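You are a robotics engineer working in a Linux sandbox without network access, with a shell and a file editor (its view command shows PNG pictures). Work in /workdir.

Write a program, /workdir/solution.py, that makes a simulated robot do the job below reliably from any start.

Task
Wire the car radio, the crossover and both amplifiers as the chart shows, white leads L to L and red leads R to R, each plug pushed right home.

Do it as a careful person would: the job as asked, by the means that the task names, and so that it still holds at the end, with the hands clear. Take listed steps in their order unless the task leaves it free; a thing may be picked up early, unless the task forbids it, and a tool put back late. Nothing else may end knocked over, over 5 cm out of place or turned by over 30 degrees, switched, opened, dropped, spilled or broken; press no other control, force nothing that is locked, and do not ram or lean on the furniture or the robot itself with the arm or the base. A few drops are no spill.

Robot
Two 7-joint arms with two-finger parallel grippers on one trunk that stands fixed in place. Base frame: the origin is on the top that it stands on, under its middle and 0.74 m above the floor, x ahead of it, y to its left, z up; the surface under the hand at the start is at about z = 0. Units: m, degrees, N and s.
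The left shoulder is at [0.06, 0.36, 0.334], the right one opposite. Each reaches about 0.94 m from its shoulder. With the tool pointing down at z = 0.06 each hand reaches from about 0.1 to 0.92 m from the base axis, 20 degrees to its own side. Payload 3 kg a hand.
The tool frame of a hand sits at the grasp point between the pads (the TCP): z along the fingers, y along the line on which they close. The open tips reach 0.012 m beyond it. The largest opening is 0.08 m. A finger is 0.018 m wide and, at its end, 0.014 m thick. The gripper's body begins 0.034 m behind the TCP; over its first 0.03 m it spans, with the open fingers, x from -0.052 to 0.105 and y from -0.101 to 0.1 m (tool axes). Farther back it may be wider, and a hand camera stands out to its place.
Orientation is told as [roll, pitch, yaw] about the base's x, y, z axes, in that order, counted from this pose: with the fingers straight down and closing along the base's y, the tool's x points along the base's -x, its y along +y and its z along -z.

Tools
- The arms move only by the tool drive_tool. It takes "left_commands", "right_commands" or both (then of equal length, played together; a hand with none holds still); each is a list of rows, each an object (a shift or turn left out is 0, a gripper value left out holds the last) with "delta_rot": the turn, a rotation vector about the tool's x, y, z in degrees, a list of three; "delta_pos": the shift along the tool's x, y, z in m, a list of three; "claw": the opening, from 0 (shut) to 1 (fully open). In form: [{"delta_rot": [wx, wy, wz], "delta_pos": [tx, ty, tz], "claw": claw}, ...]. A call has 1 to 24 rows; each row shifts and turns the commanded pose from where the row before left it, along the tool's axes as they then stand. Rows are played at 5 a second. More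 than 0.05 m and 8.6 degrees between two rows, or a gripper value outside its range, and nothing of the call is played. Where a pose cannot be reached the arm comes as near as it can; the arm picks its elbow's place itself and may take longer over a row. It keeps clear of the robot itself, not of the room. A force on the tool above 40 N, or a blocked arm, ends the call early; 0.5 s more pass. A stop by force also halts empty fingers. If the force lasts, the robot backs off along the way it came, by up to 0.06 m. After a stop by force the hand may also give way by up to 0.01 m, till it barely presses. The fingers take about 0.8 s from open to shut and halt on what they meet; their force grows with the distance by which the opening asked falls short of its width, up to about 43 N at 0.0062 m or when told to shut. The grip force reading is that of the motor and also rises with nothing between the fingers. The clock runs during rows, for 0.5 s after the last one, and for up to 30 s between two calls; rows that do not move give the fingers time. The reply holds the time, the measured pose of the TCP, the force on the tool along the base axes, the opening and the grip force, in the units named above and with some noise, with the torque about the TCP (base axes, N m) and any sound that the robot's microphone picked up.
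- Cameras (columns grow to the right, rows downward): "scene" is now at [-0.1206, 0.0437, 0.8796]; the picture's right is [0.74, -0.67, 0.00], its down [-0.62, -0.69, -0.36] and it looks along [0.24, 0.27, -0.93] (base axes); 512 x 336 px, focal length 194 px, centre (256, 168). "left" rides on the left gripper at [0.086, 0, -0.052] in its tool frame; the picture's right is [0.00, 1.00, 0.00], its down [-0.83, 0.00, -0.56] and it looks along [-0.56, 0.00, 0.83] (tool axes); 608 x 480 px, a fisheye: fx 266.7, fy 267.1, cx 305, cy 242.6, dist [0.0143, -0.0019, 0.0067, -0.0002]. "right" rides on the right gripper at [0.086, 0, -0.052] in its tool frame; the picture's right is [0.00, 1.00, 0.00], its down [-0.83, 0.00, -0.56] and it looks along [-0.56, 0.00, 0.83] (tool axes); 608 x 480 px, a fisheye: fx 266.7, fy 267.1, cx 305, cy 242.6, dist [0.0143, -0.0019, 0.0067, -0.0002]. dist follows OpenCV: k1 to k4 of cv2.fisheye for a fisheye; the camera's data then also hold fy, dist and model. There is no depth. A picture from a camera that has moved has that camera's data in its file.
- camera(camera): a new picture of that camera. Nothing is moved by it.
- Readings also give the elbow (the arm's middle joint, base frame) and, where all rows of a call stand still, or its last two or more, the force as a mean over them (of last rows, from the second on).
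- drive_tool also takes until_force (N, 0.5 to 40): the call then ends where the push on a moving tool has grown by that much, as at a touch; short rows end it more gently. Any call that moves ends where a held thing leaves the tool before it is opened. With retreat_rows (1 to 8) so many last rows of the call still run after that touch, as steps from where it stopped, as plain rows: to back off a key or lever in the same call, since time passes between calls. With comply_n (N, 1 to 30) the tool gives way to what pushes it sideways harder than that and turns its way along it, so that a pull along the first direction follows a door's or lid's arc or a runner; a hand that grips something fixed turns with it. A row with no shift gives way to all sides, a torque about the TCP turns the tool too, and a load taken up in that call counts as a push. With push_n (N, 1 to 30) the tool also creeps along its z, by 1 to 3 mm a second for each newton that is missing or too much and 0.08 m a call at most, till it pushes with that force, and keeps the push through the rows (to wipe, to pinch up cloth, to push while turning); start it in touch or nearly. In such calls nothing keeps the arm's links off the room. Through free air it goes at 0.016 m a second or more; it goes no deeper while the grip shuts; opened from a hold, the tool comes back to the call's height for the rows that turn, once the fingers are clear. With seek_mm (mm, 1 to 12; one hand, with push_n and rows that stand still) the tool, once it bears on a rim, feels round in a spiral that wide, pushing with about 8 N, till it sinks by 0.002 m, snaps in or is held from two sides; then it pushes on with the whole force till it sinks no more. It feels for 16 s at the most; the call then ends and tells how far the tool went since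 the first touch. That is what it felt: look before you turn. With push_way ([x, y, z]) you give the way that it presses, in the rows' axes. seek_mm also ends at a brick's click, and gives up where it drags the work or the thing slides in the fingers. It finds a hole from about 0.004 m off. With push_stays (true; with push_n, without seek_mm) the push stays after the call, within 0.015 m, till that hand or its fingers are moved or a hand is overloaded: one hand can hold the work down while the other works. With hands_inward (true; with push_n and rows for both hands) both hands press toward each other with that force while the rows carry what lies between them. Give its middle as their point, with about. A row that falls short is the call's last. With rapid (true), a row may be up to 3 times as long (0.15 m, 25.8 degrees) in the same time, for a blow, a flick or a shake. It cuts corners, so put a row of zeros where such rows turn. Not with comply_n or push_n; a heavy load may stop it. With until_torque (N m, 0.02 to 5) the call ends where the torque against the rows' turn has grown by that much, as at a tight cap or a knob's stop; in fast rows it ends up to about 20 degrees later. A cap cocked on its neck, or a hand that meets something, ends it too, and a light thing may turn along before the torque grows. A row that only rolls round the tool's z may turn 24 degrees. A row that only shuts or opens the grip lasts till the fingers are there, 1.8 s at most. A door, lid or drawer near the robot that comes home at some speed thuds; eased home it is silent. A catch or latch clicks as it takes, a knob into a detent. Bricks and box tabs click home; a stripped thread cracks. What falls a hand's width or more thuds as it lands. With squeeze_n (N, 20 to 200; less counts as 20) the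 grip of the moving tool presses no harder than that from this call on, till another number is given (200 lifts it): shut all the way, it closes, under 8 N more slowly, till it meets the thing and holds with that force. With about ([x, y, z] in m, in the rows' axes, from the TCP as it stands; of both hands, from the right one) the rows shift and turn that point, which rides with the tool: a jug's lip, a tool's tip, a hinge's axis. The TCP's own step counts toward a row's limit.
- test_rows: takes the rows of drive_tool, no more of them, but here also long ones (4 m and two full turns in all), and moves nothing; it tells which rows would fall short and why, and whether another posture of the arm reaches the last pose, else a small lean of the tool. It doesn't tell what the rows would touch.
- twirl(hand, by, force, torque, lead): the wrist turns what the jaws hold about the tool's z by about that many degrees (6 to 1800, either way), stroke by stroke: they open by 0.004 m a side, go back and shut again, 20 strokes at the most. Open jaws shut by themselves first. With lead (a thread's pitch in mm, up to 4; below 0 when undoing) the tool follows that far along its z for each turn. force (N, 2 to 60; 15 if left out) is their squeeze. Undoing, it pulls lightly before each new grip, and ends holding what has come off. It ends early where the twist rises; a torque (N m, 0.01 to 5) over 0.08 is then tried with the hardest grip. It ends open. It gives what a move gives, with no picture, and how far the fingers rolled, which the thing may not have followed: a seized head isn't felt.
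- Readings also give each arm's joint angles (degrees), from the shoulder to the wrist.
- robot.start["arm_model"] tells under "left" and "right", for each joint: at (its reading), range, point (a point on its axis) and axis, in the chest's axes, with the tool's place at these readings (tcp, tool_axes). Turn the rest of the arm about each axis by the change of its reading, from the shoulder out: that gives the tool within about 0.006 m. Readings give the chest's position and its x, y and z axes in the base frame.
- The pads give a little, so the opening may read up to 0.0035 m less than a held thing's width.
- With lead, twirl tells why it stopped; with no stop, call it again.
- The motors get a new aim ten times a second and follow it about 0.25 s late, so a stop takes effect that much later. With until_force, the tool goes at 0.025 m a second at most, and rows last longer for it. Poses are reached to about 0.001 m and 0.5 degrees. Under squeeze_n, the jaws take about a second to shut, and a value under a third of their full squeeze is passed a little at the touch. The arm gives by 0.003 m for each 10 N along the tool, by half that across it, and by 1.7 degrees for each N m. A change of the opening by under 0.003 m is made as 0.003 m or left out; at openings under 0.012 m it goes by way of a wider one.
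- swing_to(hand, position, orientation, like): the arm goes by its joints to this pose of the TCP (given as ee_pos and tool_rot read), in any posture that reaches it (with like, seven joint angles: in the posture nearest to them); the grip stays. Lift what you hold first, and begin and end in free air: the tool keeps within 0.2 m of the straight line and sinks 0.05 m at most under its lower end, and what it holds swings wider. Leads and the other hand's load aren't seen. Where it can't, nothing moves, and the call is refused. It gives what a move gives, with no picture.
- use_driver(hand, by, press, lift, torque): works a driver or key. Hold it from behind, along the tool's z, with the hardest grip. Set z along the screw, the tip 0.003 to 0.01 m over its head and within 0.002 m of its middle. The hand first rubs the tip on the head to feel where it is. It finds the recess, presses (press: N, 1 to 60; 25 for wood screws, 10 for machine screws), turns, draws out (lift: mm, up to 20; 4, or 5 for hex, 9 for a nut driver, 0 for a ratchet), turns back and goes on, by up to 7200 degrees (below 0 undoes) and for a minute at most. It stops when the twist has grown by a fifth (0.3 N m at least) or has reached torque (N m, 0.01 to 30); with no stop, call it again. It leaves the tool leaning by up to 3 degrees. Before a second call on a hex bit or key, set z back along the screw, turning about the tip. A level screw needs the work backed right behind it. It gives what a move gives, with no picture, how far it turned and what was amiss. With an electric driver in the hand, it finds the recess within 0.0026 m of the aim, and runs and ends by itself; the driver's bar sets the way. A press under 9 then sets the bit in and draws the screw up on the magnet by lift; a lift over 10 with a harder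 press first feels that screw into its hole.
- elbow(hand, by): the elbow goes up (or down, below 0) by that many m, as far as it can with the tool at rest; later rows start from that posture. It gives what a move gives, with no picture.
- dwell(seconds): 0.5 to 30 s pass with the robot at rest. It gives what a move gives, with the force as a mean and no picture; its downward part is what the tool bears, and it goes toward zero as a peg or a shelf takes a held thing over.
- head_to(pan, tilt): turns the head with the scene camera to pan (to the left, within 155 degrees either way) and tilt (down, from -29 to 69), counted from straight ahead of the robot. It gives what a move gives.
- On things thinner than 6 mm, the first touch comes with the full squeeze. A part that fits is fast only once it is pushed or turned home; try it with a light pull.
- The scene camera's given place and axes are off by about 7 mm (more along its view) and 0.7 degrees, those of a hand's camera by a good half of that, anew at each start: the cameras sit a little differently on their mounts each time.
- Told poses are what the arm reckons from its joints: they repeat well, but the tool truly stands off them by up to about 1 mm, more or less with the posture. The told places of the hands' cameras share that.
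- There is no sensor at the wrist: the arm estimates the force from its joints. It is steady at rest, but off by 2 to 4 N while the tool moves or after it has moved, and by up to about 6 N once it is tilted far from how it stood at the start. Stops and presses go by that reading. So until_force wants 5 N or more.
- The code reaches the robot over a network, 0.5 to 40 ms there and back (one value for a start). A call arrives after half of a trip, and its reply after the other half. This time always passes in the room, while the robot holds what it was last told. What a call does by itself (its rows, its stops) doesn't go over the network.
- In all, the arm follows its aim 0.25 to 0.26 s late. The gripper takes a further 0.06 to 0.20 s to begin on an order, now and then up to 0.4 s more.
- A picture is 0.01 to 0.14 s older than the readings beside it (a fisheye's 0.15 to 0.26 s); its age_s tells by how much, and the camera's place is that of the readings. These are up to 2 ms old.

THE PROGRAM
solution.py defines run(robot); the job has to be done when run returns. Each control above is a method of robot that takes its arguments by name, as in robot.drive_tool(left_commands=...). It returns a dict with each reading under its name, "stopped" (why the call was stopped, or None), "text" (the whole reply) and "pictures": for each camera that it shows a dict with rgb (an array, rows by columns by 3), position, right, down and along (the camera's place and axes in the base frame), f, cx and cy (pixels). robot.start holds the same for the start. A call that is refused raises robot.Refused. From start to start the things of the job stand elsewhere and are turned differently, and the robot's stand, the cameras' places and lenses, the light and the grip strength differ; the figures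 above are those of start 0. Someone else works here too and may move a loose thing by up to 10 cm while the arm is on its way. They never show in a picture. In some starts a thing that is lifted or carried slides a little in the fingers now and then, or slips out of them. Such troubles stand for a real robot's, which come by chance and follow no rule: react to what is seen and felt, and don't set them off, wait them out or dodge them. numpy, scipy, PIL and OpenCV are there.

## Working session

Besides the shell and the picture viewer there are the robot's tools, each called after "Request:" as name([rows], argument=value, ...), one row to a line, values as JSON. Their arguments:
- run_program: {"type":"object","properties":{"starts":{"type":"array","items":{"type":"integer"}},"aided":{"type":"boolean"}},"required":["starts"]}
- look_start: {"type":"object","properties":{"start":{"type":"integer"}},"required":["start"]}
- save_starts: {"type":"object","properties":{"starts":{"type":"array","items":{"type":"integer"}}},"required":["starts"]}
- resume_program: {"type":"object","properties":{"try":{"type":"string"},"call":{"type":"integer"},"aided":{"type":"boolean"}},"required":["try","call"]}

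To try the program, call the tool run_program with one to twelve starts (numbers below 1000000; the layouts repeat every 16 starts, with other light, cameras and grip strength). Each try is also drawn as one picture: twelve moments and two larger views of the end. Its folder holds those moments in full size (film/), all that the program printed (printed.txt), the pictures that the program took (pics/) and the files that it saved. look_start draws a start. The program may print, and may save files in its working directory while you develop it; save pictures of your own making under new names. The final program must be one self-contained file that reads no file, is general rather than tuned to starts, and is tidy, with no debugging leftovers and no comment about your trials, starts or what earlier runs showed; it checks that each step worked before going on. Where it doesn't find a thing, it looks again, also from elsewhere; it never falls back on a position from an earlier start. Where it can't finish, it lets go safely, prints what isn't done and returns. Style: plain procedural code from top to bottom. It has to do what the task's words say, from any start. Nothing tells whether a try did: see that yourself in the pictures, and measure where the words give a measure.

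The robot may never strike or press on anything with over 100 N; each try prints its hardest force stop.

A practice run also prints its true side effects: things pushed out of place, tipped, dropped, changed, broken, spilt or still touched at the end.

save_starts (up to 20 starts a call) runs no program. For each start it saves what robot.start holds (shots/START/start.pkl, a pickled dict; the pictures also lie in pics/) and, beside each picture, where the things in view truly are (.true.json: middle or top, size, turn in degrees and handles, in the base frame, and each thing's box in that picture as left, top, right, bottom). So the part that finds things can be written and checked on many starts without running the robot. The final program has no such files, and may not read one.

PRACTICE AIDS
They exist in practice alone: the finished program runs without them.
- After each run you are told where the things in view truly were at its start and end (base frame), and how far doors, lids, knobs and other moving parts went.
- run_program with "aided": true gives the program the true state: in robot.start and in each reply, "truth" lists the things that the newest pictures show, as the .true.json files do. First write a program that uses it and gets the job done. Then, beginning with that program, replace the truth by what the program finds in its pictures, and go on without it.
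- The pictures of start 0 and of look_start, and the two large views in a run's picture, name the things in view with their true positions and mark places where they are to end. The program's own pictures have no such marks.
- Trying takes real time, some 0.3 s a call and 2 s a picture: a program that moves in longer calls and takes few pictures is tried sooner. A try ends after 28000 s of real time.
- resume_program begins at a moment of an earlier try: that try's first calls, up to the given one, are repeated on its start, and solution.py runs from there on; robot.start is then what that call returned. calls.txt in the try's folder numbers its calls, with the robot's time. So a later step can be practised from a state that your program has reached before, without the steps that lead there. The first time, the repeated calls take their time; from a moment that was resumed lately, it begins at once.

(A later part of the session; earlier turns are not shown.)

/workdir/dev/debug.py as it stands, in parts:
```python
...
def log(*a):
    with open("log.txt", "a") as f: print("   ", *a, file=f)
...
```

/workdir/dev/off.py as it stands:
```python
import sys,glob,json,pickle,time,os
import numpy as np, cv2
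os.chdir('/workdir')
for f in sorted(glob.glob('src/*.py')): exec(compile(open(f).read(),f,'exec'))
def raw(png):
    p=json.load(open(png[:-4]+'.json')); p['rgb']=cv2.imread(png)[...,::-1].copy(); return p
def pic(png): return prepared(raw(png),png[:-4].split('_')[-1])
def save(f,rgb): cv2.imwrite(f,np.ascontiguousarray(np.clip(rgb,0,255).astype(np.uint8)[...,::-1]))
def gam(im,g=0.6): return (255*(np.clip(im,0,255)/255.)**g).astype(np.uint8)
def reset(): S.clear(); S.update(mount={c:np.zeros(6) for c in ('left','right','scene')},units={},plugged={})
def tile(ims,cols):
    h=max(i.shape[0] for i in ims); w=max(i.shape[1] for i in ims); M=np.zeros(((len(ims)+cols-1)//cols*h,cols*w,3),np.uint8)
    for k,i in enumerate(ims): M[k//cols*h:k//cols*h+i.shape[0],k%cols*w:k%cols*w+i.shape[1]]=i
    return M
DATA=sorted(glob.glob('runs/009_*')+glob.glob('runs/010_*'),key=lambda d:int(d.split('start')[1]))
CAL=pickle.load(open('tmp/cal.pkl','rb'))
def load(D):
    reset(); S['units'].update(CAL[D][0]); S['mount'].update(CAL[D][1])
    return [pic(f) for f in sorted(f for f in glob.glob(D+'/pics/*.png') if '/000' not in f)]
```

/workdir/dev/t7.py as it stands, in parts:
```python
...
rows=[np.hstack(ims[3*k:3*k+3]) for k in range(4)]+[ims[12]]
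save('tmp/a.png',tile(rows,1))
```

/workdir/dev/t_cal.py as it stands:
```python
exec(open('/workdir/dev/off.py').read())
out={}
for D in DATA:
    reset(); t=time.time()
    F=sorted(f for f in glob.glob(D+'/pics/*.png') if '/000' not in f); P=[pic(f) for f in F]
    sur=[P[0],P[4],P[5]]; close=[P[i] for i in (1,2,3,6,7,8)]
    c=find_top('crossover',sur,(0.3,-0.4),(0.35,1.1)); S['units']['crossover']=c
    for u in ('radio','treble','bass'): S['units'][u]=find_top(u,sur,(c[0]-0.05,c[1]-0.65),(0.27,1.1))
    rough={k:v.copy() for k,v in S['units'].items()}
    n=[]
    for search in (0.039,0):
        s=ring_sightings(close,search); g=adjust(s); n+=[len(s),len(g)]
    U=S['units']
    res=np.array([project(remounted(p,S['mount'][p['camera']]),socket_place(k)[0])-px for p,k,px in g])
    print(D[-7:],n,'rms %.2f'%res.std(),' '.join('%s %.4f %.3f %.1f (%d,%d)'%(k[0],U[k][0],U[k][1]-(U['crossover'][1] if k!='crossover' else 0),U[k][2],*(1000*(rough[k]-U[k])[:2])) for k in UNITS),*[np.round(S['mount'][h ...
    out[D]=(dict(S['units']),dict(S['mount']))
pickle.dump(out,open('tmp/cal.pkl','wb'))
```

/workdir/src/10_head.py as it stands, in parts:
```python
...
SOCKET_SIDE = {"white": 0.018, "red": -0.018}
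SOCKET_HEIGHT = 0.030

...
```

Request:
run_program(starts=[11,3])

```text
start 11: the program ran to its end; ended at 1079 s after 770 calls; force stops 1, the hardest at 40 N; side effects: none; picture: runs/014_start11/film.png
truly, at the start (base frame, m): white audio lead middle [0.105, 0.12, 0.003]; red audio lead middle [0.352, 0.263, 0.003]; red plug middle [0.323, 0.132, 0.006], turned -37.0 degrees; white audio lead middle [0.216, 0.075, 0.003]; red audio lead middle [0.297, 0.054, 0.003]; red plug middle [0.304, -0.065, 0.006], turned 179.0 degrees; red plug middle [0.347, -0.07, 0.006], turned -13.0 degrees; white audio lead middle [0.322, -0.311, 0.007]; white plug middle [0.305, -0.182, 0.006], turned 17.0 degrees; red audio lead middle [0.283, -0.403, 0.003]; red plug middle [0.313, -0.276, 0.006], turned 159.0 degrees; red plug middle [0.354, -0.293, 0.006], turned -32.0 degrees
truly, at the end (base frame, m): white audio lead middle [0.1, 0.123, 0.003]; white plug middle [0.122, -0.009, 0.006], turned 13.0 degrees; white plug middle [0.132, 0.006, 0.006], turned -174.0 degrees; red audio lead middle [0.264, 0.156, 0.013]; red plug middle [0.386, 0.088, 0.031], turned -66.0 degrees; red plug middle [0.386, 0.246, 0.032], turned -88.0 degrees; white audio lead middle [0.275, -0.115, 0.021]; white plug middle [0.385, -0.178, 0.031], turned 71.0 degrees; white plug middle [0.334, 0.056, 0.006], turned 117.0 degrees; red audio lead middle [0.245, -0.022, 0.01]; red plug middle [0.386, 0.006, 0.031], turned -79.0 degrees; red plug middle [0.282, -0.156, 0.008], turned 153.0 degrees; white audio lead middle [0.335, -0.252, 0.014]; white plug middle [0.259, -0.155, 0.008], turned 111.0 degrees; white plug middle [0.386, -0.368, 0.032], turned -88.0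 degrees; red audio lead middle [0.28, -0.402, 0.003]
7 plugs are in

start 3: the program ran to its end; ended at 927 s after 634 calls; force stops 1, the hardest at 40 N; side effects: none; picture: runs/014_start3/film.png
truly, at the start (base frame, m): white audio lead middle [0.255, 0.327, 0.003]; red audio lead middle [0.356, 0.265, 0.003]; red plug middle [0.333, 0.139, 0.006], turned -175.0 degrees; red plug middle [0.378, 0.133, 0.006], turned -12.0 degrees; white audio lead middle [0.322, 0.104, 0.003]; white plug middle [0.309, -0.027, 0.006], turned -9.0 degrees; white plug middle [0.352, -0.024, 0.006], turned -6.0 degrees; red audio lead middle [0.226, 0.133, 0.003]; white audio lead middle [0.281, -0.383, 0.003]; red audio lead middle [0.347, -0.314, 0.003]; red plug middle [0.325, -0.185, 0.006], turned -171.0 degrees; red plug middle [0.369, -0.186, 0.006], turned -22.0 degrees
truly, at the end (base frame, m): white audio lead middle [0.275, 0.249, 0.021]; white plug middle [0.386, 0.332, 0.032], turned -79.0 degrees; white plug middle [0.386, 0.174, 0.032], turned -90.0 degrees; red audio lead middle [0.284, 0.195, 0.012]; red plug middle [0.113, 0.261, 0.006], turned -102.0 degrees; red plug middle [0.379, 0.04, 0.006], turned 31.0 degrees; white audio lead middle [0.3, -0.011, 0.018]; white plug middle [0.386, 0.092, 0.032], turned 57.0 degrees; white plug middle [0.386, -0.128, 0.032], turned -70.0 degrees; red audio lead middle [0.286, -0.053, 0.014]; red plug middle [0.386, 0.056, 0.032], turned -75.0 degrees; red plug middle [0.384, -0.164, 0.031], turned -78.0 degrees; white audio lead middle [0.349, -0.136, 0.028]; white plug middle [0.386, -0.318, 0.032], turned -90.0 degrees; white plug middle [0.386, 0.01, 0.032], turned -101.0 degrees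; red audio lead middle [0.268, -0.241, 0.008]
10 plugs are in
```

```bash
cd /workdir && cat runs/014_start11/log.txt | cut -c1-230
```

```text
1 t=43 in=0 left plug [   0.323    0.134 -123.   ] [0.  0.  0.  2.5] cost 1.3 -> ('radio', 'red') | w4/131 w2/133 w4/131 r5/129 r5/129 r5/129
    took plug moved by [-0.7 -1.   3. ] miss [ 0.0005 -0.0004  0.0001 -0.1     0.1     0.2   ] 0.0109
    push snap [2.8 0.4 1.6] [-1.6, -0.1, -0.5] stopped in row 3 (left hand): it sank and bears again, or is held from two sides; the commanded pose is now th
2 t=87 in=1 left plug [   0.285    0.156 -121.8  ] [0. 0. 0. 0.] cost 1.4 -> ('in', 'red') | w3/172 w4/172 w2/173 r5/89 r5/149 r3/89
    took plug moved by [-0.4  0.   1.8] miss [-0.0008  0.0005 -0.0002  0.      0.1    -0.1   ] 0.0109
    push snap [3.8 0.4 1.1] [0.0, -1.1, -0.4] stopped in row 3 (left hand): it sank and bears again, or is held from two sides; the commanded pose is now th
3 t=128 in=2 left plug [  0.263  -0.045 -76.8  ] [0. 0. 0. 0.] cost 1.3 -> ('high', 'white') | w3/170 w2/171 w6/170 r7/81 r4/81 r6/169
    took plug moved by [ 0.3 -0.3 -1.2] miss [-0.0003  0.0003  0.0001  0.     -0.2     0.2   ] 0.0109
    push snap [2.9 0.3 2.6] [-2.6, -0.8, -0.6] stopped in row 3 (left hand): it sank and bears again, or is held from two sides; the commanded pose is now th
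4 t=166 in=3 left plug [  0.22   -0.056 -78.   ] [0. 0. 0. 0.] cost 1.7 -> ('treble', 'white') | w6/148 w3/148 w2/151 r6/80 r6/80 r4/168
    took plug moved by [0.  1.  1.2] miss [-0.0004  0.0001  0.0006 -0.2     0.1     0.1   ] 0.0109
    push None [-2.   0.4  1. ] [-2.8, -0.1, 0.1] stopped in row 3 (left hand): it sank and bears again, or is held from two sides; the commanded pose is now th
5 t=207 in=3 right cord [ 0.26  -0.083 45.   ] [0. 0. 0. 0.] cost 0.7 -> [ 0.23 -0.06 45.  ] | w5/130 w2/151 w4/130 r6/79 r5/79 r6/168
    took cord moved by [0. 0. 0.] miss [ 0.0006 -0.0012 -0.0002  0.1     0.      0.    ] 0.0031
6 t=234 in=3 right cord [ 0.249 -0.094 29.   ] [0. 0. 0. 0.] cost 0.9 -> [ 0.21 -0.09 29.  ] | w4/151 w2/152 w4/151 r6/88 r4/88 r4/170
    took cord moved by [0. 0. 0.] miss [-0.0005  0.0002  0.0002 -0.2    -0.2    -0.1   ] 0.0031
7 t=264 in=3 right plug [ 0.289 -0.076 39.   ] [0. 0. 0. 0.] cost 0.9 -> ('treble', 'white') | w4/151 w2/152 w3/151 r6/67 r4/150 r4/67
    took plug moved by [1.3 0.4 0. ] miss [-0.0008 -0.0003 -0.0001 -0.1    -0.1     0.1   ] 0.0111
    push None [-3.9  0.4  0.9] [-1.5, -2.6, 1.3] stopped in row 3 (right hand): it sank and bears again, or is held from two sides; the commanded pose is now t
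8 t=302 in=3 right plug [ 0.284 -0.06  -7.8  ] [0. 0. 0. 0.] cost 1.8 -> ('treble', 'white') | w3/132 w3/152 w3/132 r5/86 r4/86 r4/170
    took plug moved by [ 2.4 -0.3  1.8] miss [ 0.0001  0.0001  0.0005 -0.1    -0.1     0.2   ] 0.0109
    push snap [3.3 0.  1.9] [0.5, -1.3, 1.0] stopped in row 3 (right hand): it sank and bears again, or is held from two sides; the commanded pose is now t
9 t=336 in=4 right plug [  0.305  -0.187 109.2  ] [-0.004  0.     0.    -2.5  ] cost 1.7 -> ('bass', 'white') | w7/127 w2/127 w3/173 r5/85 r4/171 r4/85
    no grip [-0.0028  0.0035  0.062   0.2     0.      0.4   ] 0.0218 None
10 t=370 in=4 left plug [   0.262   -0.199 -250.8  ] [0. 0. 0. 0.] cost 2.1 -> ('low', 'white') | w7/131 w2/131 w4/173 r6/85 r4/85 r5/169
    took plug moved by [ 0.4  3.6 -1.2] miss [ 0.0003 -0.0004  0.0004 -0.3    -0.1    -0.    ] 0.0107
    push snap [3.7 0.1 1.8] [-1.3, -0.7, -0.7] stopped in row 3 (left hand): it sank and bears again, or is held from two sides; the commanded pose is now th
11 t=416 in=5 right plug [  0.239  -0.118 121.   ] [  0. -20.   0.   0.] cost 3.0 -> ('bass', 'white') | w7/113 w42/113 w3/113 r6/67 r3/149 r7/67
    no grip [-0.0003  0.0003  0.0037  0.1     0.      0.1   ] 0.0218 stopped in row 4 (right hand): the force on the tool changed by as much as was asked; the commanded pose now lies on the row's line, as far along as the tool got
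12 t=446 in=5 left cord [   0.352   -0.211 -178.027] [ 0. 15.  0.  0.] cost 3.3 -> [   0.29   -0.11 -156.53] | w6/118 w38/117 w4/117 r5/89 r6/89 r3/170
    not as planned None None
13 t=474 in=5 left cord [   0.352   -0.212 -189.027] [0. 0. 0. 0.] cost 3.0 -> [   0.29   -0.11 -168.17] | w7/116 w39/116 w4/116 r6/85 r3/168 r7/85
    not as planned None None
14 t=504 in=5 left cord [   0.311   -0.189 -184.027] [ 0. 30.  0.  0.] cost 3.7 -> [   0.23   -0.11 -184.41] | w7/112 w42/112 w4/112 r6/87 r2/169 r7/87
    not as planned None None
15 t=532 in=5 right plug [  0.238  -0.116 122.8  ] [  0. -20.  12.   0.] cost 4.4 -> ('bass', 'white') | w7/116 w38/116 w4/117 r6/85 r8/85 r3/168
    not as planned [  0.2406      -0.11814136 142.8       ] 46.312313
16 t=553 in=5 right plug [  0.239  -0.119 122.8  ] [  0. -20.  -9.   0.] cost 5.1 -> ('bass', 'white') | w8/110 w44/110 w3/111 r6/85 r3/169 r7/85
    no grip [-0.0026  0.0022  0.0437  0.1    -0.1    -2.    ] 0.0218 None
17 t=585 in=5 right plug [  0.239  -0.116 122.8  ] [  0. -20.   0.   8.] cost 6.0 -> ('bass', 'white') | w7/102 w54/101 w4/101 r6/87 r2/170 r7/87
    took plug moved by [ 1.  -1.4  1.2] miss [-0.0001 -0.0001  0.0004 -0.1    -0.1     0.2   ] 0.0105
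    push snap [2.3 0.2 1.3] [-1.1, -1.1, -0.1] stopped in row 3 (right hand): it sank and bears again, or is held from two sides; the commanded pose is now t
18 t=627 in=6 left plug [  0.318  -0.063 -92.4  ] [0.  0.  0.  2.5] cost 1.4 -> ('high', 'red') | w4/150 w27/150 w4/168 r5/87 r3/150 r6/87
    took plug moved by [ 1.  -0.4 -0.6] miss [-0.0001 -0.0004 -0.0003 -0.1     0.     -0.2   ] 0.0109
    push None [-2.3  0.2  1.8] [-2.0, -0.8, -0.2] stopped in row 3 (left hand): it sank and bears again, or is held from two sides; the commanded pose is now th
19 t=667 in=6 right plug [ 0.281  0.126 46.8  ] [0. 0. 0. 0.] cost 1.6 -> ('high', 'red') | w7/164 w29/164 w3/167 r5/105 r2/150 r6/105
    took plug moved by [1.3 1.3 2.4] miss [-0.0001  0.0001  0.0002  0.1    -0.3    -0.1   ] 0.0111
    push snap [ 2.5 -0.2  2.5] [-1.2, -0.7, 0.6] stopped in row 3 (right hand): it sank and bears again, or is held from two sides; the commanded pose is now t
20 t=707 in=7 left cord [  0.343  -0.034 -44.027] [ 0. 15. -9.  0.] cost 1.5 -> [  0.27  -0.07 -44.03] | w3/171 w30/165 w3/165 r5/184 r10/146 r3/146
    took cord moved by [0. 0. 5.] miss [-0.0008 -0.0005  0.0013  0.1     0.     -0.0726] 0.0048
21 t=733 in=7 left cord [  0.291  -0.042 -71.   ] [0. 0. 0. 0.] cost 1.1 -> [  0.17  -0.08 -71.  ] | w4/143 w42/143 w4/153 r6/186 r7/149 r3/149
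    took cord moved by [-0.5 -0.2 -5. ] miss [ 0.     -0.     -0.0001  0.2    -0.2    -0.    ] 0.0032
22 t=761 in=7 left cord [   0.234   -0.027 -100.027] [0. 0. 0. 0.] cost 2.0 -> [   0.21   -0.11 -105.82] | w70/26 w3/26 w68/41 r5/186 r7/149 r2/149
    no grip [ 0.0013 -0.0003  0.003  -0.1     0.     -0.0726] 0.0162 None
23 t=785 in=7 left cord [  0.235   0.027 -77.6  ] [0. 0. 0. 0.] cost 2.2 -> [  0.19  -0.05 -70.2 ] | w70/26 w3/26 w67/42 r5/185 r8/147 r3/147
    took cord moved by [-0.5 -0.1 -5. ] miss [ 0.0001  0.0001 -0.0003 -0.1     0.     -0.3   ] 0.0032
24 t=816 in=7 left plug [   0.173   -0.226 -136.2  ] [0. 0. 0. 0.] cost 2.4 -> ('treble', 'red') | w70/25 w4/25 w70/40 r5/184 r9/147 r3/147
    took plug moved by [-1.3 -0.6  1.2] miss [ 0.0001  0.0004  0.     -0.2     0.1     0.1   ] 0.0111
    push None [-0.2  0.2  1.7] [-2.5, -0.1, 0.9] stopped in row 3 (left hand): it sank and bears again, or is held from two sides; the commanded pose is now th
25 t=862 in=7 left cord [  0.23   -0.096 -21.027] [0. 0. 0. 0.] cost 0.9 -> [  0.25  -0.06 -21.03] | w32/17 w70/40 w70/17 r5/189 r5/151 r3/151
    took cord moved by [-0.9 -2.3 -5. ] miss [ 0.      0.0002 -0.0002 -0.1     0.      0.1274] 0.0031
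26 t=887 in=7 left cord [  0.277  -0.079 -21.027] [ 0. 15.  0.  0.] cost 1.3 -> [ 0.29 -0.06  8.97] | w19/34 w70/24 w70/24 r5/189 r5/151 r3/151
    took cord moved by [-1.5 -2.   5. ] miss [-0.0003  0.0003  0.      0.1    -0.1     0.0274] 0.0032
27 t=912 in=7 right plug [  0.326  -0.088 -21.   ] [0. 0. 0. 0.] cost 0.7 -> ('treble', 'red') | w19/21 w70/5 w24/5 r5/188 r5/150 r3/150
    took plug moved by [ 1.7 -1.  -2.4] miss [ 0.0003 -0.0005 -0.0001 -0.2     0.      0.1   ] 0.0109
    push None [-3.2  0.2  4.9] [-1.1, -1.3, -1.1] stopped in row 3 (right hand): it sank and bears again, or is held from two sides; the commanded pose is now t
28 t=962 in=7 left cord [  0.253  -0.105 -25.2  ] [0. 0. 0. 0.] cost 1.0 -> [  0.27  -0.07 -25.2 ] | w19/32 w70/40 w70/32 r5/189 r5/152 r2/152
    took cord moved by [-0.2 -0.5  0. ] miss [ 0.0004 -0.0009  0.0004  0.      0.1     0.    ] 0.0032
29 t=986 in=7 right plug [  0.305  -0.099 -39.   ] [0. 0. 0. 0.] cost 1.8 -> ('treble', 'red') | w15/31 w70/5 w24/5 r6/189 r4/151 r3/151
    took plug moved by [ 1.3 -0.7 -3. ] miss [ 0.0001 -0.0001  0.0006  0.1    -0.1     0.3   ] 0.0109
    push None [-4.   0.3  6.1] [-2.2, -1.5, -0.3] stopped in row 3 (right hand): it sank and bears again, or is held from two sides; the commanded pose is now t
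30 t=1041 in=7 left plug [  0.288  -0.14  -28.   ] [ 0. 20.  0.  0.] cost 2.8 -> ('treble', 'red') | w18/31 w70/40 w70/31 r5/189 r5/150 r3/150
    took plug moved by [ 0.7  0.  -3. ] miss [-0.0003 -0.0003 -0.0001  0.1    -0.1     0.2   ] 0.0111
    push None [-4.8 -0.2  6. ] [-2.9, 0.6, 1.1] stopped in row 3 (left hand): it sank and bears again, or is held from two sides; the commanded pose is now th
```

```bash
cd /workdir && cat runs/014_start3/log.txt | cut -c1-200
```

```text
1 t=45 in=0 right plug [ 0.323 -0.186 90.   ] [ 0.   0.   0.  -2.5] cost 1.2 -> ('bass', 'red') | w4/128 w3/128 w7/128 r3/132 r3/132 r3/132
    took plug moved by [ 0.8 -1.3  1.2] miss [-0.0004 -0.0002 -0.0001 -0.1     0.1     0.    ] 0.0106
    push None [-1.2 -0.6  1.2] [6.0, 1.1, -1.5] stopped in row 3 (right hand): it sank and bears again, or is held from two sides; the commanded pose is now t
2 t=94 in=0 left plug [ 0.318 -0.21  28.8  ] [0. 0. 0. 0.] cost 1.0 -> ('low', 'red') | w3/169 w5/167 w6/167 r3/153 r2/153 r1/155
    took plug moved by [1.7 0.6 0. ] miss [0.0001 0.0003 0.     0.2    0.     0.1   ] 0.011
    push snap [ 2.  -0.4  2.6] [0.4, 0.0, -1.6] stopped in row 3 (left hand): it sank and bears again, or is held from two sides; the commanded pose is now th
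3 t=139 in=1 left plug [  0.374  -0.177 -15.   ] [ 0.  0. -9.  0.] cost 1.3 -> ('bass', 'red') | w3/169 w4/169 w6/169 r2/153 r3/154 r3/153
    took plug moved by [ 2.   1.2 -2.4] miss [-0.0001  0.0004  0.0009  0.2     0.3     0.2   ] 0.0106
    push snap [ 2.2 -0.3  3.1] [-1.0, -0.3, 0.4] stopped in row 3 (left hand): it sank and bears again, or is held from two sides; the commanded pose is now th
4 t=181 in=2 left plug [  0.307  -0.025 -85.2  ] [0.  0.  0.  2.5] cost 1.3 -> ('high', 'white') | w3/170 w4/169 w6/169 r8/188 r3/173 r2/173
    took plug moved by [0.  1.4 0. ] miss [-0.0003  0.0001  0.0001  0.3    -0.1     0.    ] 0.0106
    push snap [ 0.2 -0.3  2.3] [-1.7, -1.1, -1.0] stopped in row 3 (left hand): it sank and bears again, or is held from two sides; the commanded pose is now th
5 t=218 in=3 left plug [  0.35   -0.013 -75.8  ] [-0.004 10.     0.     5.   ] cost 1.8 -> ('treble', 'white') | w7/147 w4/147 w4/147 r8/188 r3/173 r3/173
    took plug moved by [ 0.3 -5.3  0.6] miss [ 0.0008  0.0005  0.0005  0.3    -0.1    -0.4   ] 0.0106
    push None [-2.9  0.2  2. ] [-4.6, 0.0, 0.0] stopped in row 3 (left hand): it sank and bears again, or is held from two sides; the commanded pose is now th
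6 t=259 in=3 right plug [  0.324  -0.072 -37.8  ] [0.  0.  0.  2.5] cost 1.1 -> ('treble', 'white') | w9/145 w4/145 w4/145 r70/26 r3/26 r3/41
    took plug moved by [ 1.7 -0.7  0. ] miss [-0.0003  0.      0.0005  0.1     0.     -0.2   ] 0.0106
    push snap [ 3.2 -1.   1.5] [-1.1, -0.6, 0.1] stopped in row 3 (right hand): it sank and bears again, or is held from two sides; the commanded pose is now t
7 t=297 in=4 left plug [   0.171    0.016 -106.8  ] [0. 0. 0. 0.] cost 2.1 -> ('high', 'red') | w14/181 w3/172 w3/172 r70/23 r3/26 r3/23
    took plug moved by [-0.3  1.7  3. ] miss [-0.0002 -0.0005  0.0003 -0.2    -0.1    -0.2   ] 0.0108
    push snap [ 0.4 -0.1  1.6] [-0.9, -1.1, -0.4] stopped in row 3 (left hand): it sank and bears again, or is held from two sides; the commanded pose is now th
8 t=340 in=5 left plug [   0.201   -0.    -124.2  ] [0. 0. 0. 0.] cost 2.1 -> ('treble', 'red') | w10/184 w4/170 w4/170 r40/18 r3/56 r4/18
    took plug moved by [0.7 1.1 1.2] miss [ 0.0001  0.0002 -0.0001 -0.1     0.1     0.    ] 0.011
    push snap [-0.8  0.   0.8] [3.9, -1.3, -1.9] stopped in row 3 (left hand): it sank and bears again, or is held from two sides; the commanded pose is now th
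9 t=380 in=6 right plug [  0.203   0.211 238.8  ] [0. 0. 0. 0.] cost 2.4 -> ('in', 'white') | w57/138 w4/138 w4/138 r70/24 r5/24 r9/42
    took plug moved by [ 1.3 -3.   4.2] miss [ 0.0004  0.0001 -0.0001  0.      0.     -0.2   ] 0.0108
    push None [-1.4 -1.3  4.2] [-0.6, 2.8, -0.4] stopped in row 3 (right hand): it sank and bears again, or is held from two sides; the commanded pose is now t
    carry ended stopped in row 10 (right hand): the force on the tool passed its limit at 40 N (the readings are from after the stop); the commanded pose is now the measured one [ 0.283  0.054  0.024 
    not in reach right [  0.156   0.246   0.012   0.      0.    142.8  ] [ 0.352  0.333  0.036  0.     0.    -0.206]
    not in reach right [  0.156   0.246   0.012   0.      0.    142.8  ] [0.352 0.011 0.036 0.    0.    0.075]
    not in reach right [  0.156   0.246   0.012   0.      0.    142.8  ] [ 0.352 -0.318  0.036  0.     0.     0.317]
    not in reach right [  0.156   0.246   0.012   0.      0.    142.8  ] [0.352 0.175 0.036 0.    0.    0.075]
    not in reach left [   0.228   -0.261    0.012    0.       0.    -217.   ] [0.352 0.011 0.036 0.    0.    0.075]
    not in reach left [   0.228   -0.261    0.012    0.       0.    -217.   ] [ 0.352 -0.318  0.036  0.     0.     0.317]
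    not in reach right [  0.181   0.227   0.012   0.      0.    145.2  ] [  0.19    0.187   0.02    0.      0.    145.2  ]
10 t=448 in=6 right cord [  0.189   0.221 139.2  ] [0. 0. 0. 0.] cost 0.8 -> [  0.19   0.18 139.2 ] | w69/103 w3/126 w6/103 r70/3 r6/3 r9/22
    took cord moved by [0.3 0.4 5. ] miss [ 0.0001 -0.0001 -0.0003 -0.1    -0.1    -0.    ] 0.0032
    not in reach right [  0.157   0.205   0.012   0.      0.    142.2  ] [ 0.352  0.333  0.036  0.     0.    -0.206]
    not in reach right [  0.157   0.205   0.012   0.      0.    142.2  ] [0.352 0.011 0.036 0.    0.    0.075]
    not in reach right [  0.157   0.205   0.012   0.      0.    142.2  ] [ 0.352 -0.318  0.036  0.     0.     0.317]
    not in reach right [  0.157   0.205   0.012   0.      0.    142.2  ] [0.352 0.175 0.036 0.    0.    0.075]
11 t=500 in=6 left plug [   0.228   -0.262 -217.   ] [ 0. 20. -9.  0.] cost 5.2 -> ('low', 'white') | w29/129 w3/145 w11/129 r70/15 r4/15 r9/17
    took plug moved by [-1.4  2.   3. ] miss [0.0003 0.0004 0.0005 0.2    0.3    0.    ] 0.0106
    push snap [ 4.5 -0.  -1.7] [-2.2, -0.3, 0.5] stopped in row 3 (left hand): it sank and bears again, or is held from two sides; the commanded pose is now th
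    not in reach left [   0.169   -0.259    0.012    0.       0.    -139.2  ] [ 0.352 -0.318  0.036  0.     0.     0.317]
12 t=554 in=7 left cord [   0.196   -0.236 -142.925] [0. 0. 0. 0.] cost 0.7 -> [   0.19   -0.2  -142.92] | w20/102 w21/79 w10/79 r70/75 r14/75 r7/96
    took cord moved by [-0.6  0.8  5. ] miss [ 0.0003  0.0009 -0.0002  0.3     0.      0.2247] 0.0036
13 t=593 in=7 left cord [   0.209   -0.18  -136.8  ] [0. 0. 0. 0.] cost 0.7 -> [   0.17   -0.18 -136.8 ] | w23/103 w23/90 w10/90 r70/25 r4/25 r14/39
    took cord moved by [0. 0. 0.] miss [-0.      0.0003 -0.0001  0.1    -0.2     0.    ] 0.0027
14 t=629 in=7 left plug [   0.153   -0.193 -145.8  ] [0. 0. 0. 0.] cost 2.7 -> ('bass', 'white') | w70/59 w22/59 w10/80 r70/22 r4/22 r14/23
    took plug moved by [-0.7  0.4 -1.2] miss [-0.0006  0.0008 -0.0003  0.1    -0.1    -0.    ] 0.011
    push snap [ 3.5 -0.1  2.6] [-1.3, 0.2, -1.4] stopped in row 3 (left hand): it sank and bears again, or is held from two sides; the commanded pose is now th
    not in reach right [  0.157   0.205   0.012   0.      0.    152.2  ] [ 0.352  0.333  0.036  0.     0.    -0.206]
    not in reach right [  0.157   0.205   0.012   0.      0.    152.2  ] [0.352 0.175 0.036 0.    0.    0.075]
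15 t=678 in=8 right cord [  0.183   0.185 145.8  ] [0. 0. 0. 0.] cost 0.7 -> [  0.15   0.17 145.8 ] | w19/134 w10/125 w9/125 r70/25 r3/25 r14/25
    took cord moved by [0. 0. 0.] miss [ 0.0005  0.0006 -0.0001 -0.1     0.4     0.    ] 0.0032
16 t=713 in=8 right plug [  0.12    0.181 153.   ] [0. 0. 0. 0.] cost 2.8 -> ('radio', 'white') | w70/80 w11/83 w6/80 r70/25 r4/25 r14/36
    took plug moved by [ 2.  -0.7  0. ] miss [-0.0005 -0.0004  0.      0.     -0.1    -0.1   ] 0.011
    push None [-1.5 -0.8  1.8] [-3.0, -1.0, -0.9] stopped in row 3 (right hand): it sank and bears again, or is held from two sides; the commanded pose is now t
17 t=760 in=8 left plug [ 0.241  0.084 52.8  ] [0. 0. 0. 0.] cost 1.9 -> ('in', 'white') | w49/61 w13/102 w15/61 r70/25 r4/25 r14/29
    took plug moved by [ 1.7  2.4 -1.8] miss [ 0.0004 -0.0005  0.     -0.4     0.1     0.    ] 0.011
    push snap [ 4.3 -0.2  1.6] [-2.2, 0.4, 0.4] stopped in row 3 (left hand): it sank and bears again, or is held from two sides; the commanded pose is now th
18 t=800 in=9 right cord [ 0.273  0.176 82.8  ] [0. 0. 0. 0.] cost 0.8 -> [ 0.17  0.14 82.8 ] | w9/56 w11/92 w70/56 r70/24 r3/24 r15/24
    took cord moved by [ 0.5 -0.1  0. ] miss [-0.0004 -0.0004  0.     -0.2    -0.2     0.    ] 0.0032
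19 t=831 in=9 right plug [  0.214   0.209 115.8  ] [-0.004  0.     0.     0.   ] cost 3.8 -> ('radio', 'white') | w70/34 w12/83 w10/34 r70/25 r4/25 r14/32
    took plug moved by [ 0.3  1.  -1.8] miss [ 0.0003 -0.0004  0.0001  0.2    -0.5    -0.1   ] 0.0108
    push None [-1.8 -0.7  6.8] [-4.9, 2.3, -4.4] 
20 t=889 in=9 right plug [ 0.271  0.258 87.   ] [0. 0. 0. 0.] cost 3.6 -> ('radio', 'white') | w8/70 w13/148 w8/70 r27/67 r4/40 r13/40
    took plug moved by [ 1.3  0.7 -1.8] miss [-0.0007 -0.0006 -0.0003  0.     -0.1     0.1   ] 0.011
    push snap [ 3.4 -0.7  1.4] [-0.1, -0.2, -0.1] stopped in row 3 (right hand): it sank and bears again, or is held from two sides; the commanded pose is now t
21 t=923 in=10 | w7/147 w13/147 w8/198 r29/66 r4/39 r13/39
```

```bash
cd /workdir && cat > dev/rounds.py <<'E'
import sys,cv2,numpy as np
# rounds.py dir y0 y1 scale cols rounds...
D,y0,y1,sc,cols=sys.argv[1],int(sys.argv[2]),int(sys.argv[3]),float(sys.argv[4]),int(sys.argv[5])
ims=[]
for r in sys.argv[6:]:
    im=cv2.imread(f'{D}/round{int(r):02d}.png')[:,y0:y1].copy()
    if y0>0: im[:24]=im[24:48]; cv2.putText(im,r,(5,20),0,0.7,(0,255,255),2)
    ims.append(cv2.resize(im,None,fx=sc,fy=sc,interpolation=cv2.INTER_AREA if sc<1 else cv2.INTER_CUBIC))
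h,w=ims[0].shape[:2]; M=np.zeros(((len(ims)+cols-1)//cols*h,cols*w,3),np.uint8)
for k,i in enumerate(ims): M[k//cols*h:k//cols*h+h,k%cols*w:k%cols*w+w]=i
cv2.imwrite('tmp/a.png',M)
E
python3 dev/rounds.py runs/014_start11 100 950 0.75 3 1 2 3 4 5 9 10 11 12 18 19 20 21 22 24
```

```text
(no output)
```

View /workdir/tmp/a.png

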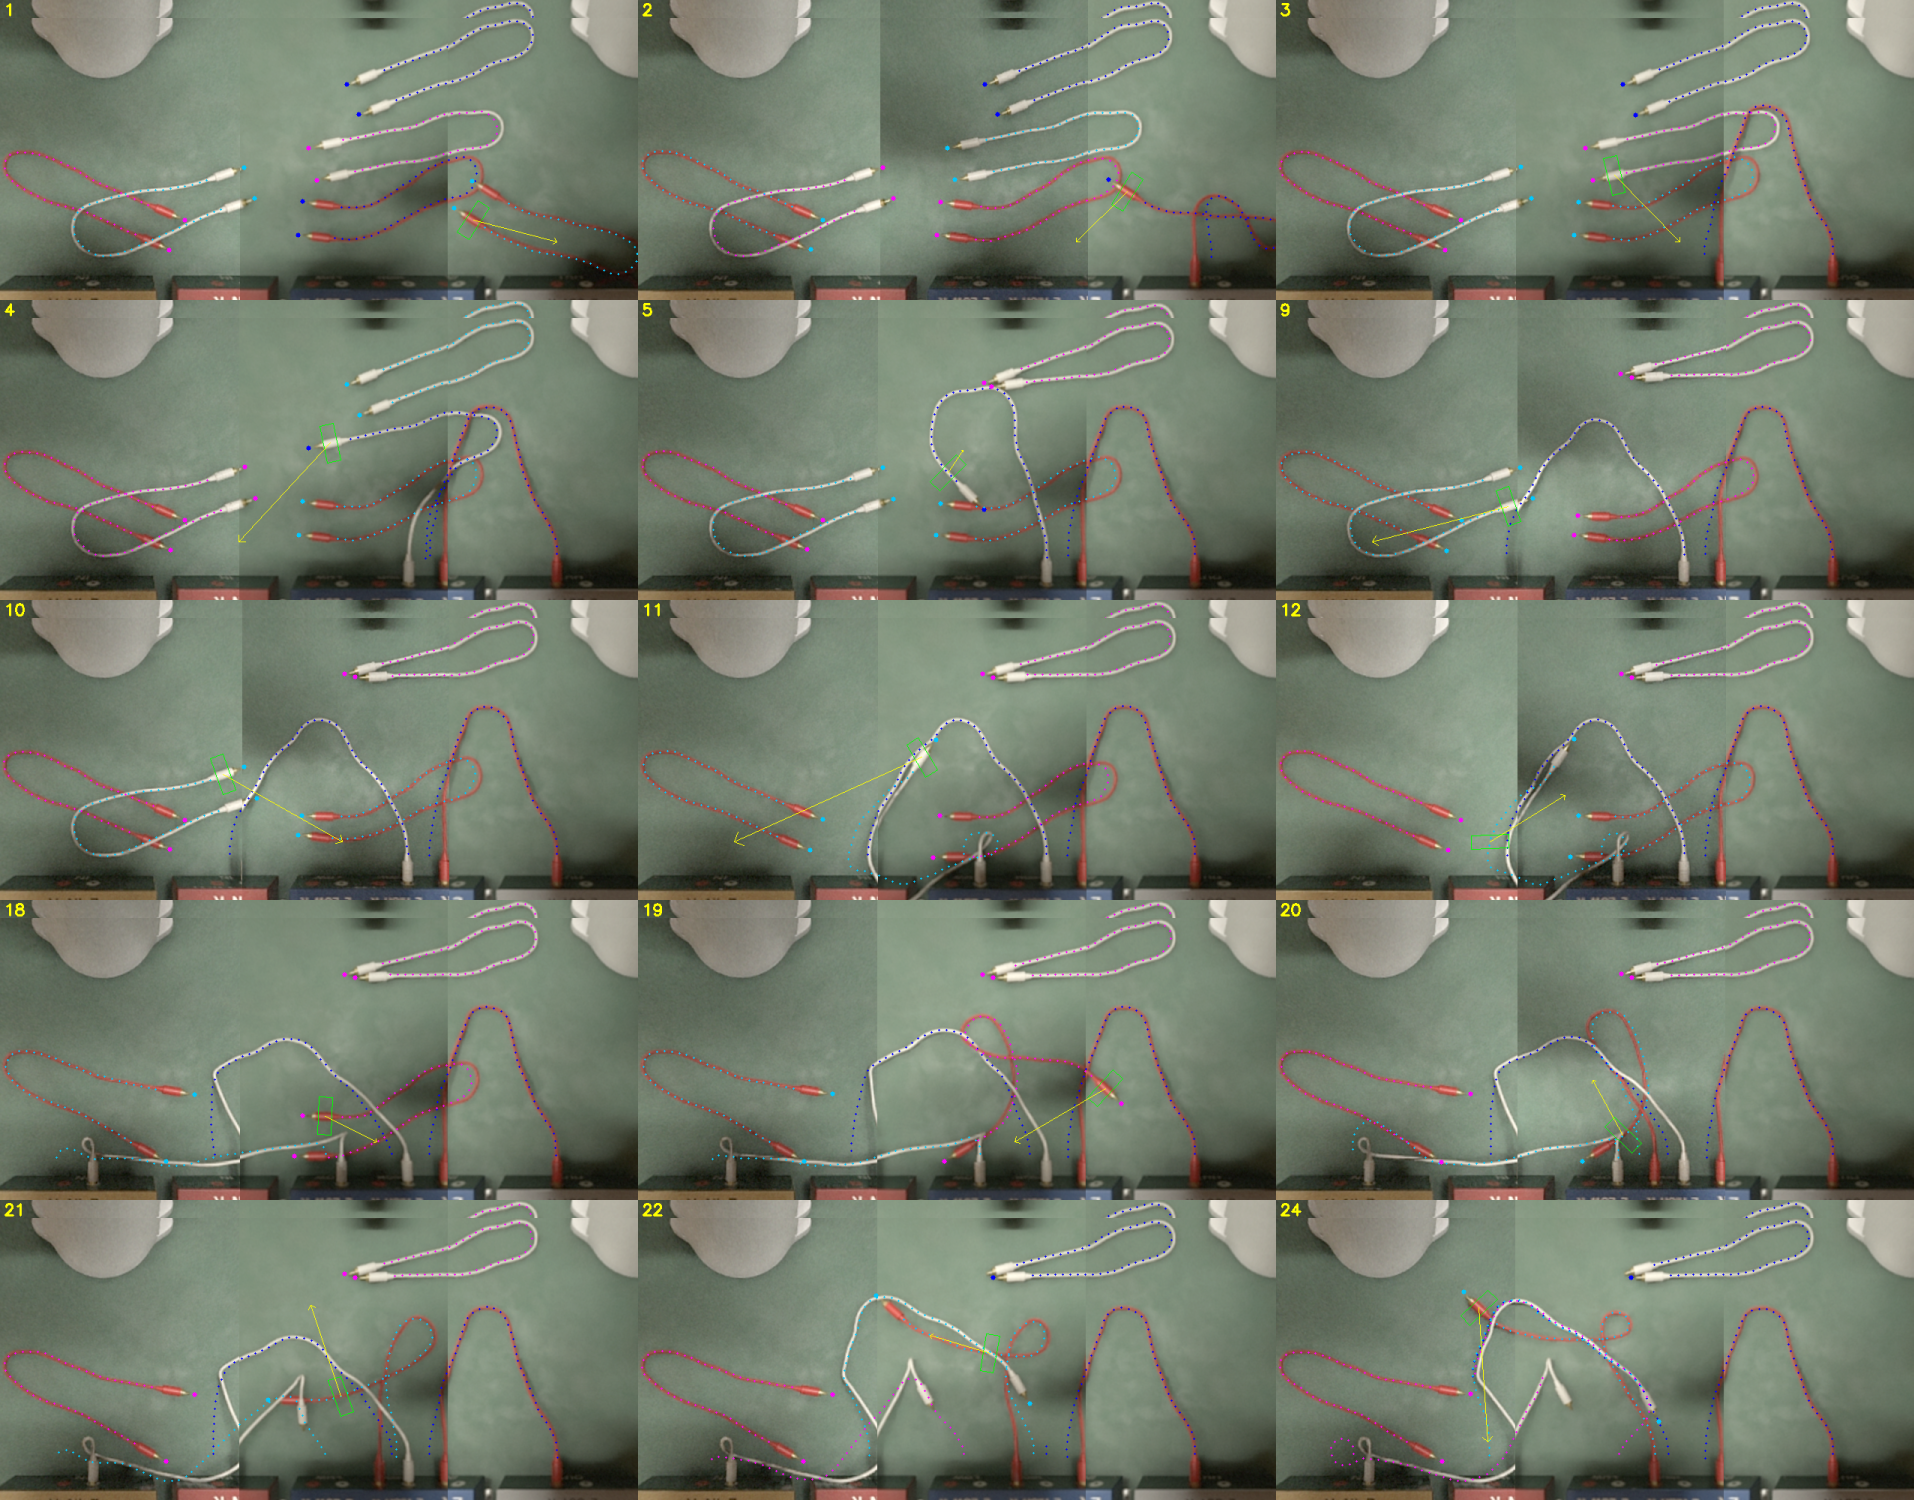

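```bash
cd /workdir && sed -i 's/^SOCKET_HEIGHT = 0.030/SOCKET_HEIGHT = 0.032/' src/10_head.py && python3 dev/t_cal.py | cut -c1-190 && cat > dev/t9.py <<'E'
exec(open('/workdir/dev/off.py').read())
ims=[]
for D in ('runs/014_start11','runs/014_start3'):
    N=pickle.load(open(D+'/notes.pkl','rb'))
    L=[l.split()[1] for l in open(D+'/log.txt') if l.strip().startswith('push')]
    for (p,hold,sock,units,rnd),res in list(zip(N,L))[:14]:
        im=cv2.resize(gam(p['rgb'][270:430,260:350],0.6),None,fx=3,fy=3,interpolation=cv2.INTER_CUBIC)
        cv2.putText(im,'%d %s'%(rnd,res),(3,16),0,0.6,(0,255,0),1); ims.append(im)
save('tmp/a.png',tile(ims,7))
E
python3 dev/t9.py
```

```text
_start0 [28, 28, 30, 30] rms 0.14 r 0.4006 0.240 -0.3 (6,-8) c 0.4003 0.274 -0.2 (0,-6) t 0.4004 -0.220 0.2 (-1,-6) b 0.4004 -0.410 0.1 (-8,1) [ 1. -3.  7.] [  3.   0. -10.] 3.3s
_start1 [31, 31, 30, 30] rms 0.15 r 0.3984 0.240 0.2 (-5,0) c 0.3985 0.174 -0.0 (0,8) t 0.3988 -0.220 0.1 (-3,0) b 0.3990 -0.410 0.1 (-6,5) [-4.  0. -7.] [-2.  2. -1.] 3.6s
_start3 [36, 36, 36, 36] rms 0.22 r 0.3988 0.240 -0.0 (0,-6) c 0.3990 0.075 0.1 (2,3) t 0.3993 -0.220 0.2 (-2,-2) b 0.3993 -0.410 0.3 (-5,3) [ 3. -3. -9.] [-1. -2. -1.] 3.5s
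_start4 [35, 35, 34, 34] rms 0.15 r 0.4003 0.240 0.1 (-5,-6) c 0.4001 0.274 -0.1 (5,0) t 0.4000 -0.220 0.1 (3,-3) b 0.4002 -0.410 0.1 (1,0) [ 0.  3. -6.] [ 4. -2.  1.] 3.5s
_start7 [32, 32, 31, 31] rms 0.20 r 0.3980 0.240 -0.2 (7,-3) c 0.3983 0.274 0.1 (-2,-1) t 0.3985 -0.220 -0.0 (-3,-3) b 0.3985 -0.410 0.5 (-6,2) [ 0. -3.  6.] [ 0. -0. -5.] 3.6s
_start9 [28, 28, 36, 36] rms 0.22 r 0.3997 0.240 0.3 (11,-10) c 0.3995 0.074 -0.0 (-5,-16) t 0.3996 -0.220 0.2 (-6,-5) b 0.3998 -0.410 -0.0 (-11,2) [ 2. -3. 12.] [-1.  5. -7.] 3.9s
start11 [37, 37, 37, 37] rms 0.11 r 0.3993 0.240 0.1 (1,0) c 0.3992 0.024 0.0 (4,5) t 0.3992 -0.220 -0.0 (0,-6) b 0.3992 -0.410 0.2 (-5,0) [-3. -5. -4.] [ 2.  3. -4.] 3.6s
start12 [34, 33, 34, 33] rms 0.26 r 0.3999 0.240 0.0 (5,-4) c 0.3998 0.274 0.0 (-5,1) t 0.3998 -0.220 0.1 (-4,-2) b 0.3999 -0.410 0.3 (-7,3) [-2. -4.  0.] [-2.  4. -1.] 3.4s
start13 [34, 34, 34, 34] rms 0.18 r 0.3997 0.240 0.1 (-4,-3) c 0.3999 0.275 -0.0 (-1,-4) t 0.3997 -0.220 -0.1 (0,-9) b 0.3997 -0.410 -0.1 (-1,-3) [-0. -1. -3.] [2. 1. 1.] 3.1s
start14 [34, 34, 34, 34] rms 0.26 r 0.4008 0.240 -0.0 (-1,-4) c 0.4007 0.274 -0.1 (3,2) t 0.4006 -0.220 0.2 (2,0) b 0.4007 -0.410 -0.1 (0,4) [ 1. -1. -4.] [-2. -1. -2.] 3.3s
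```

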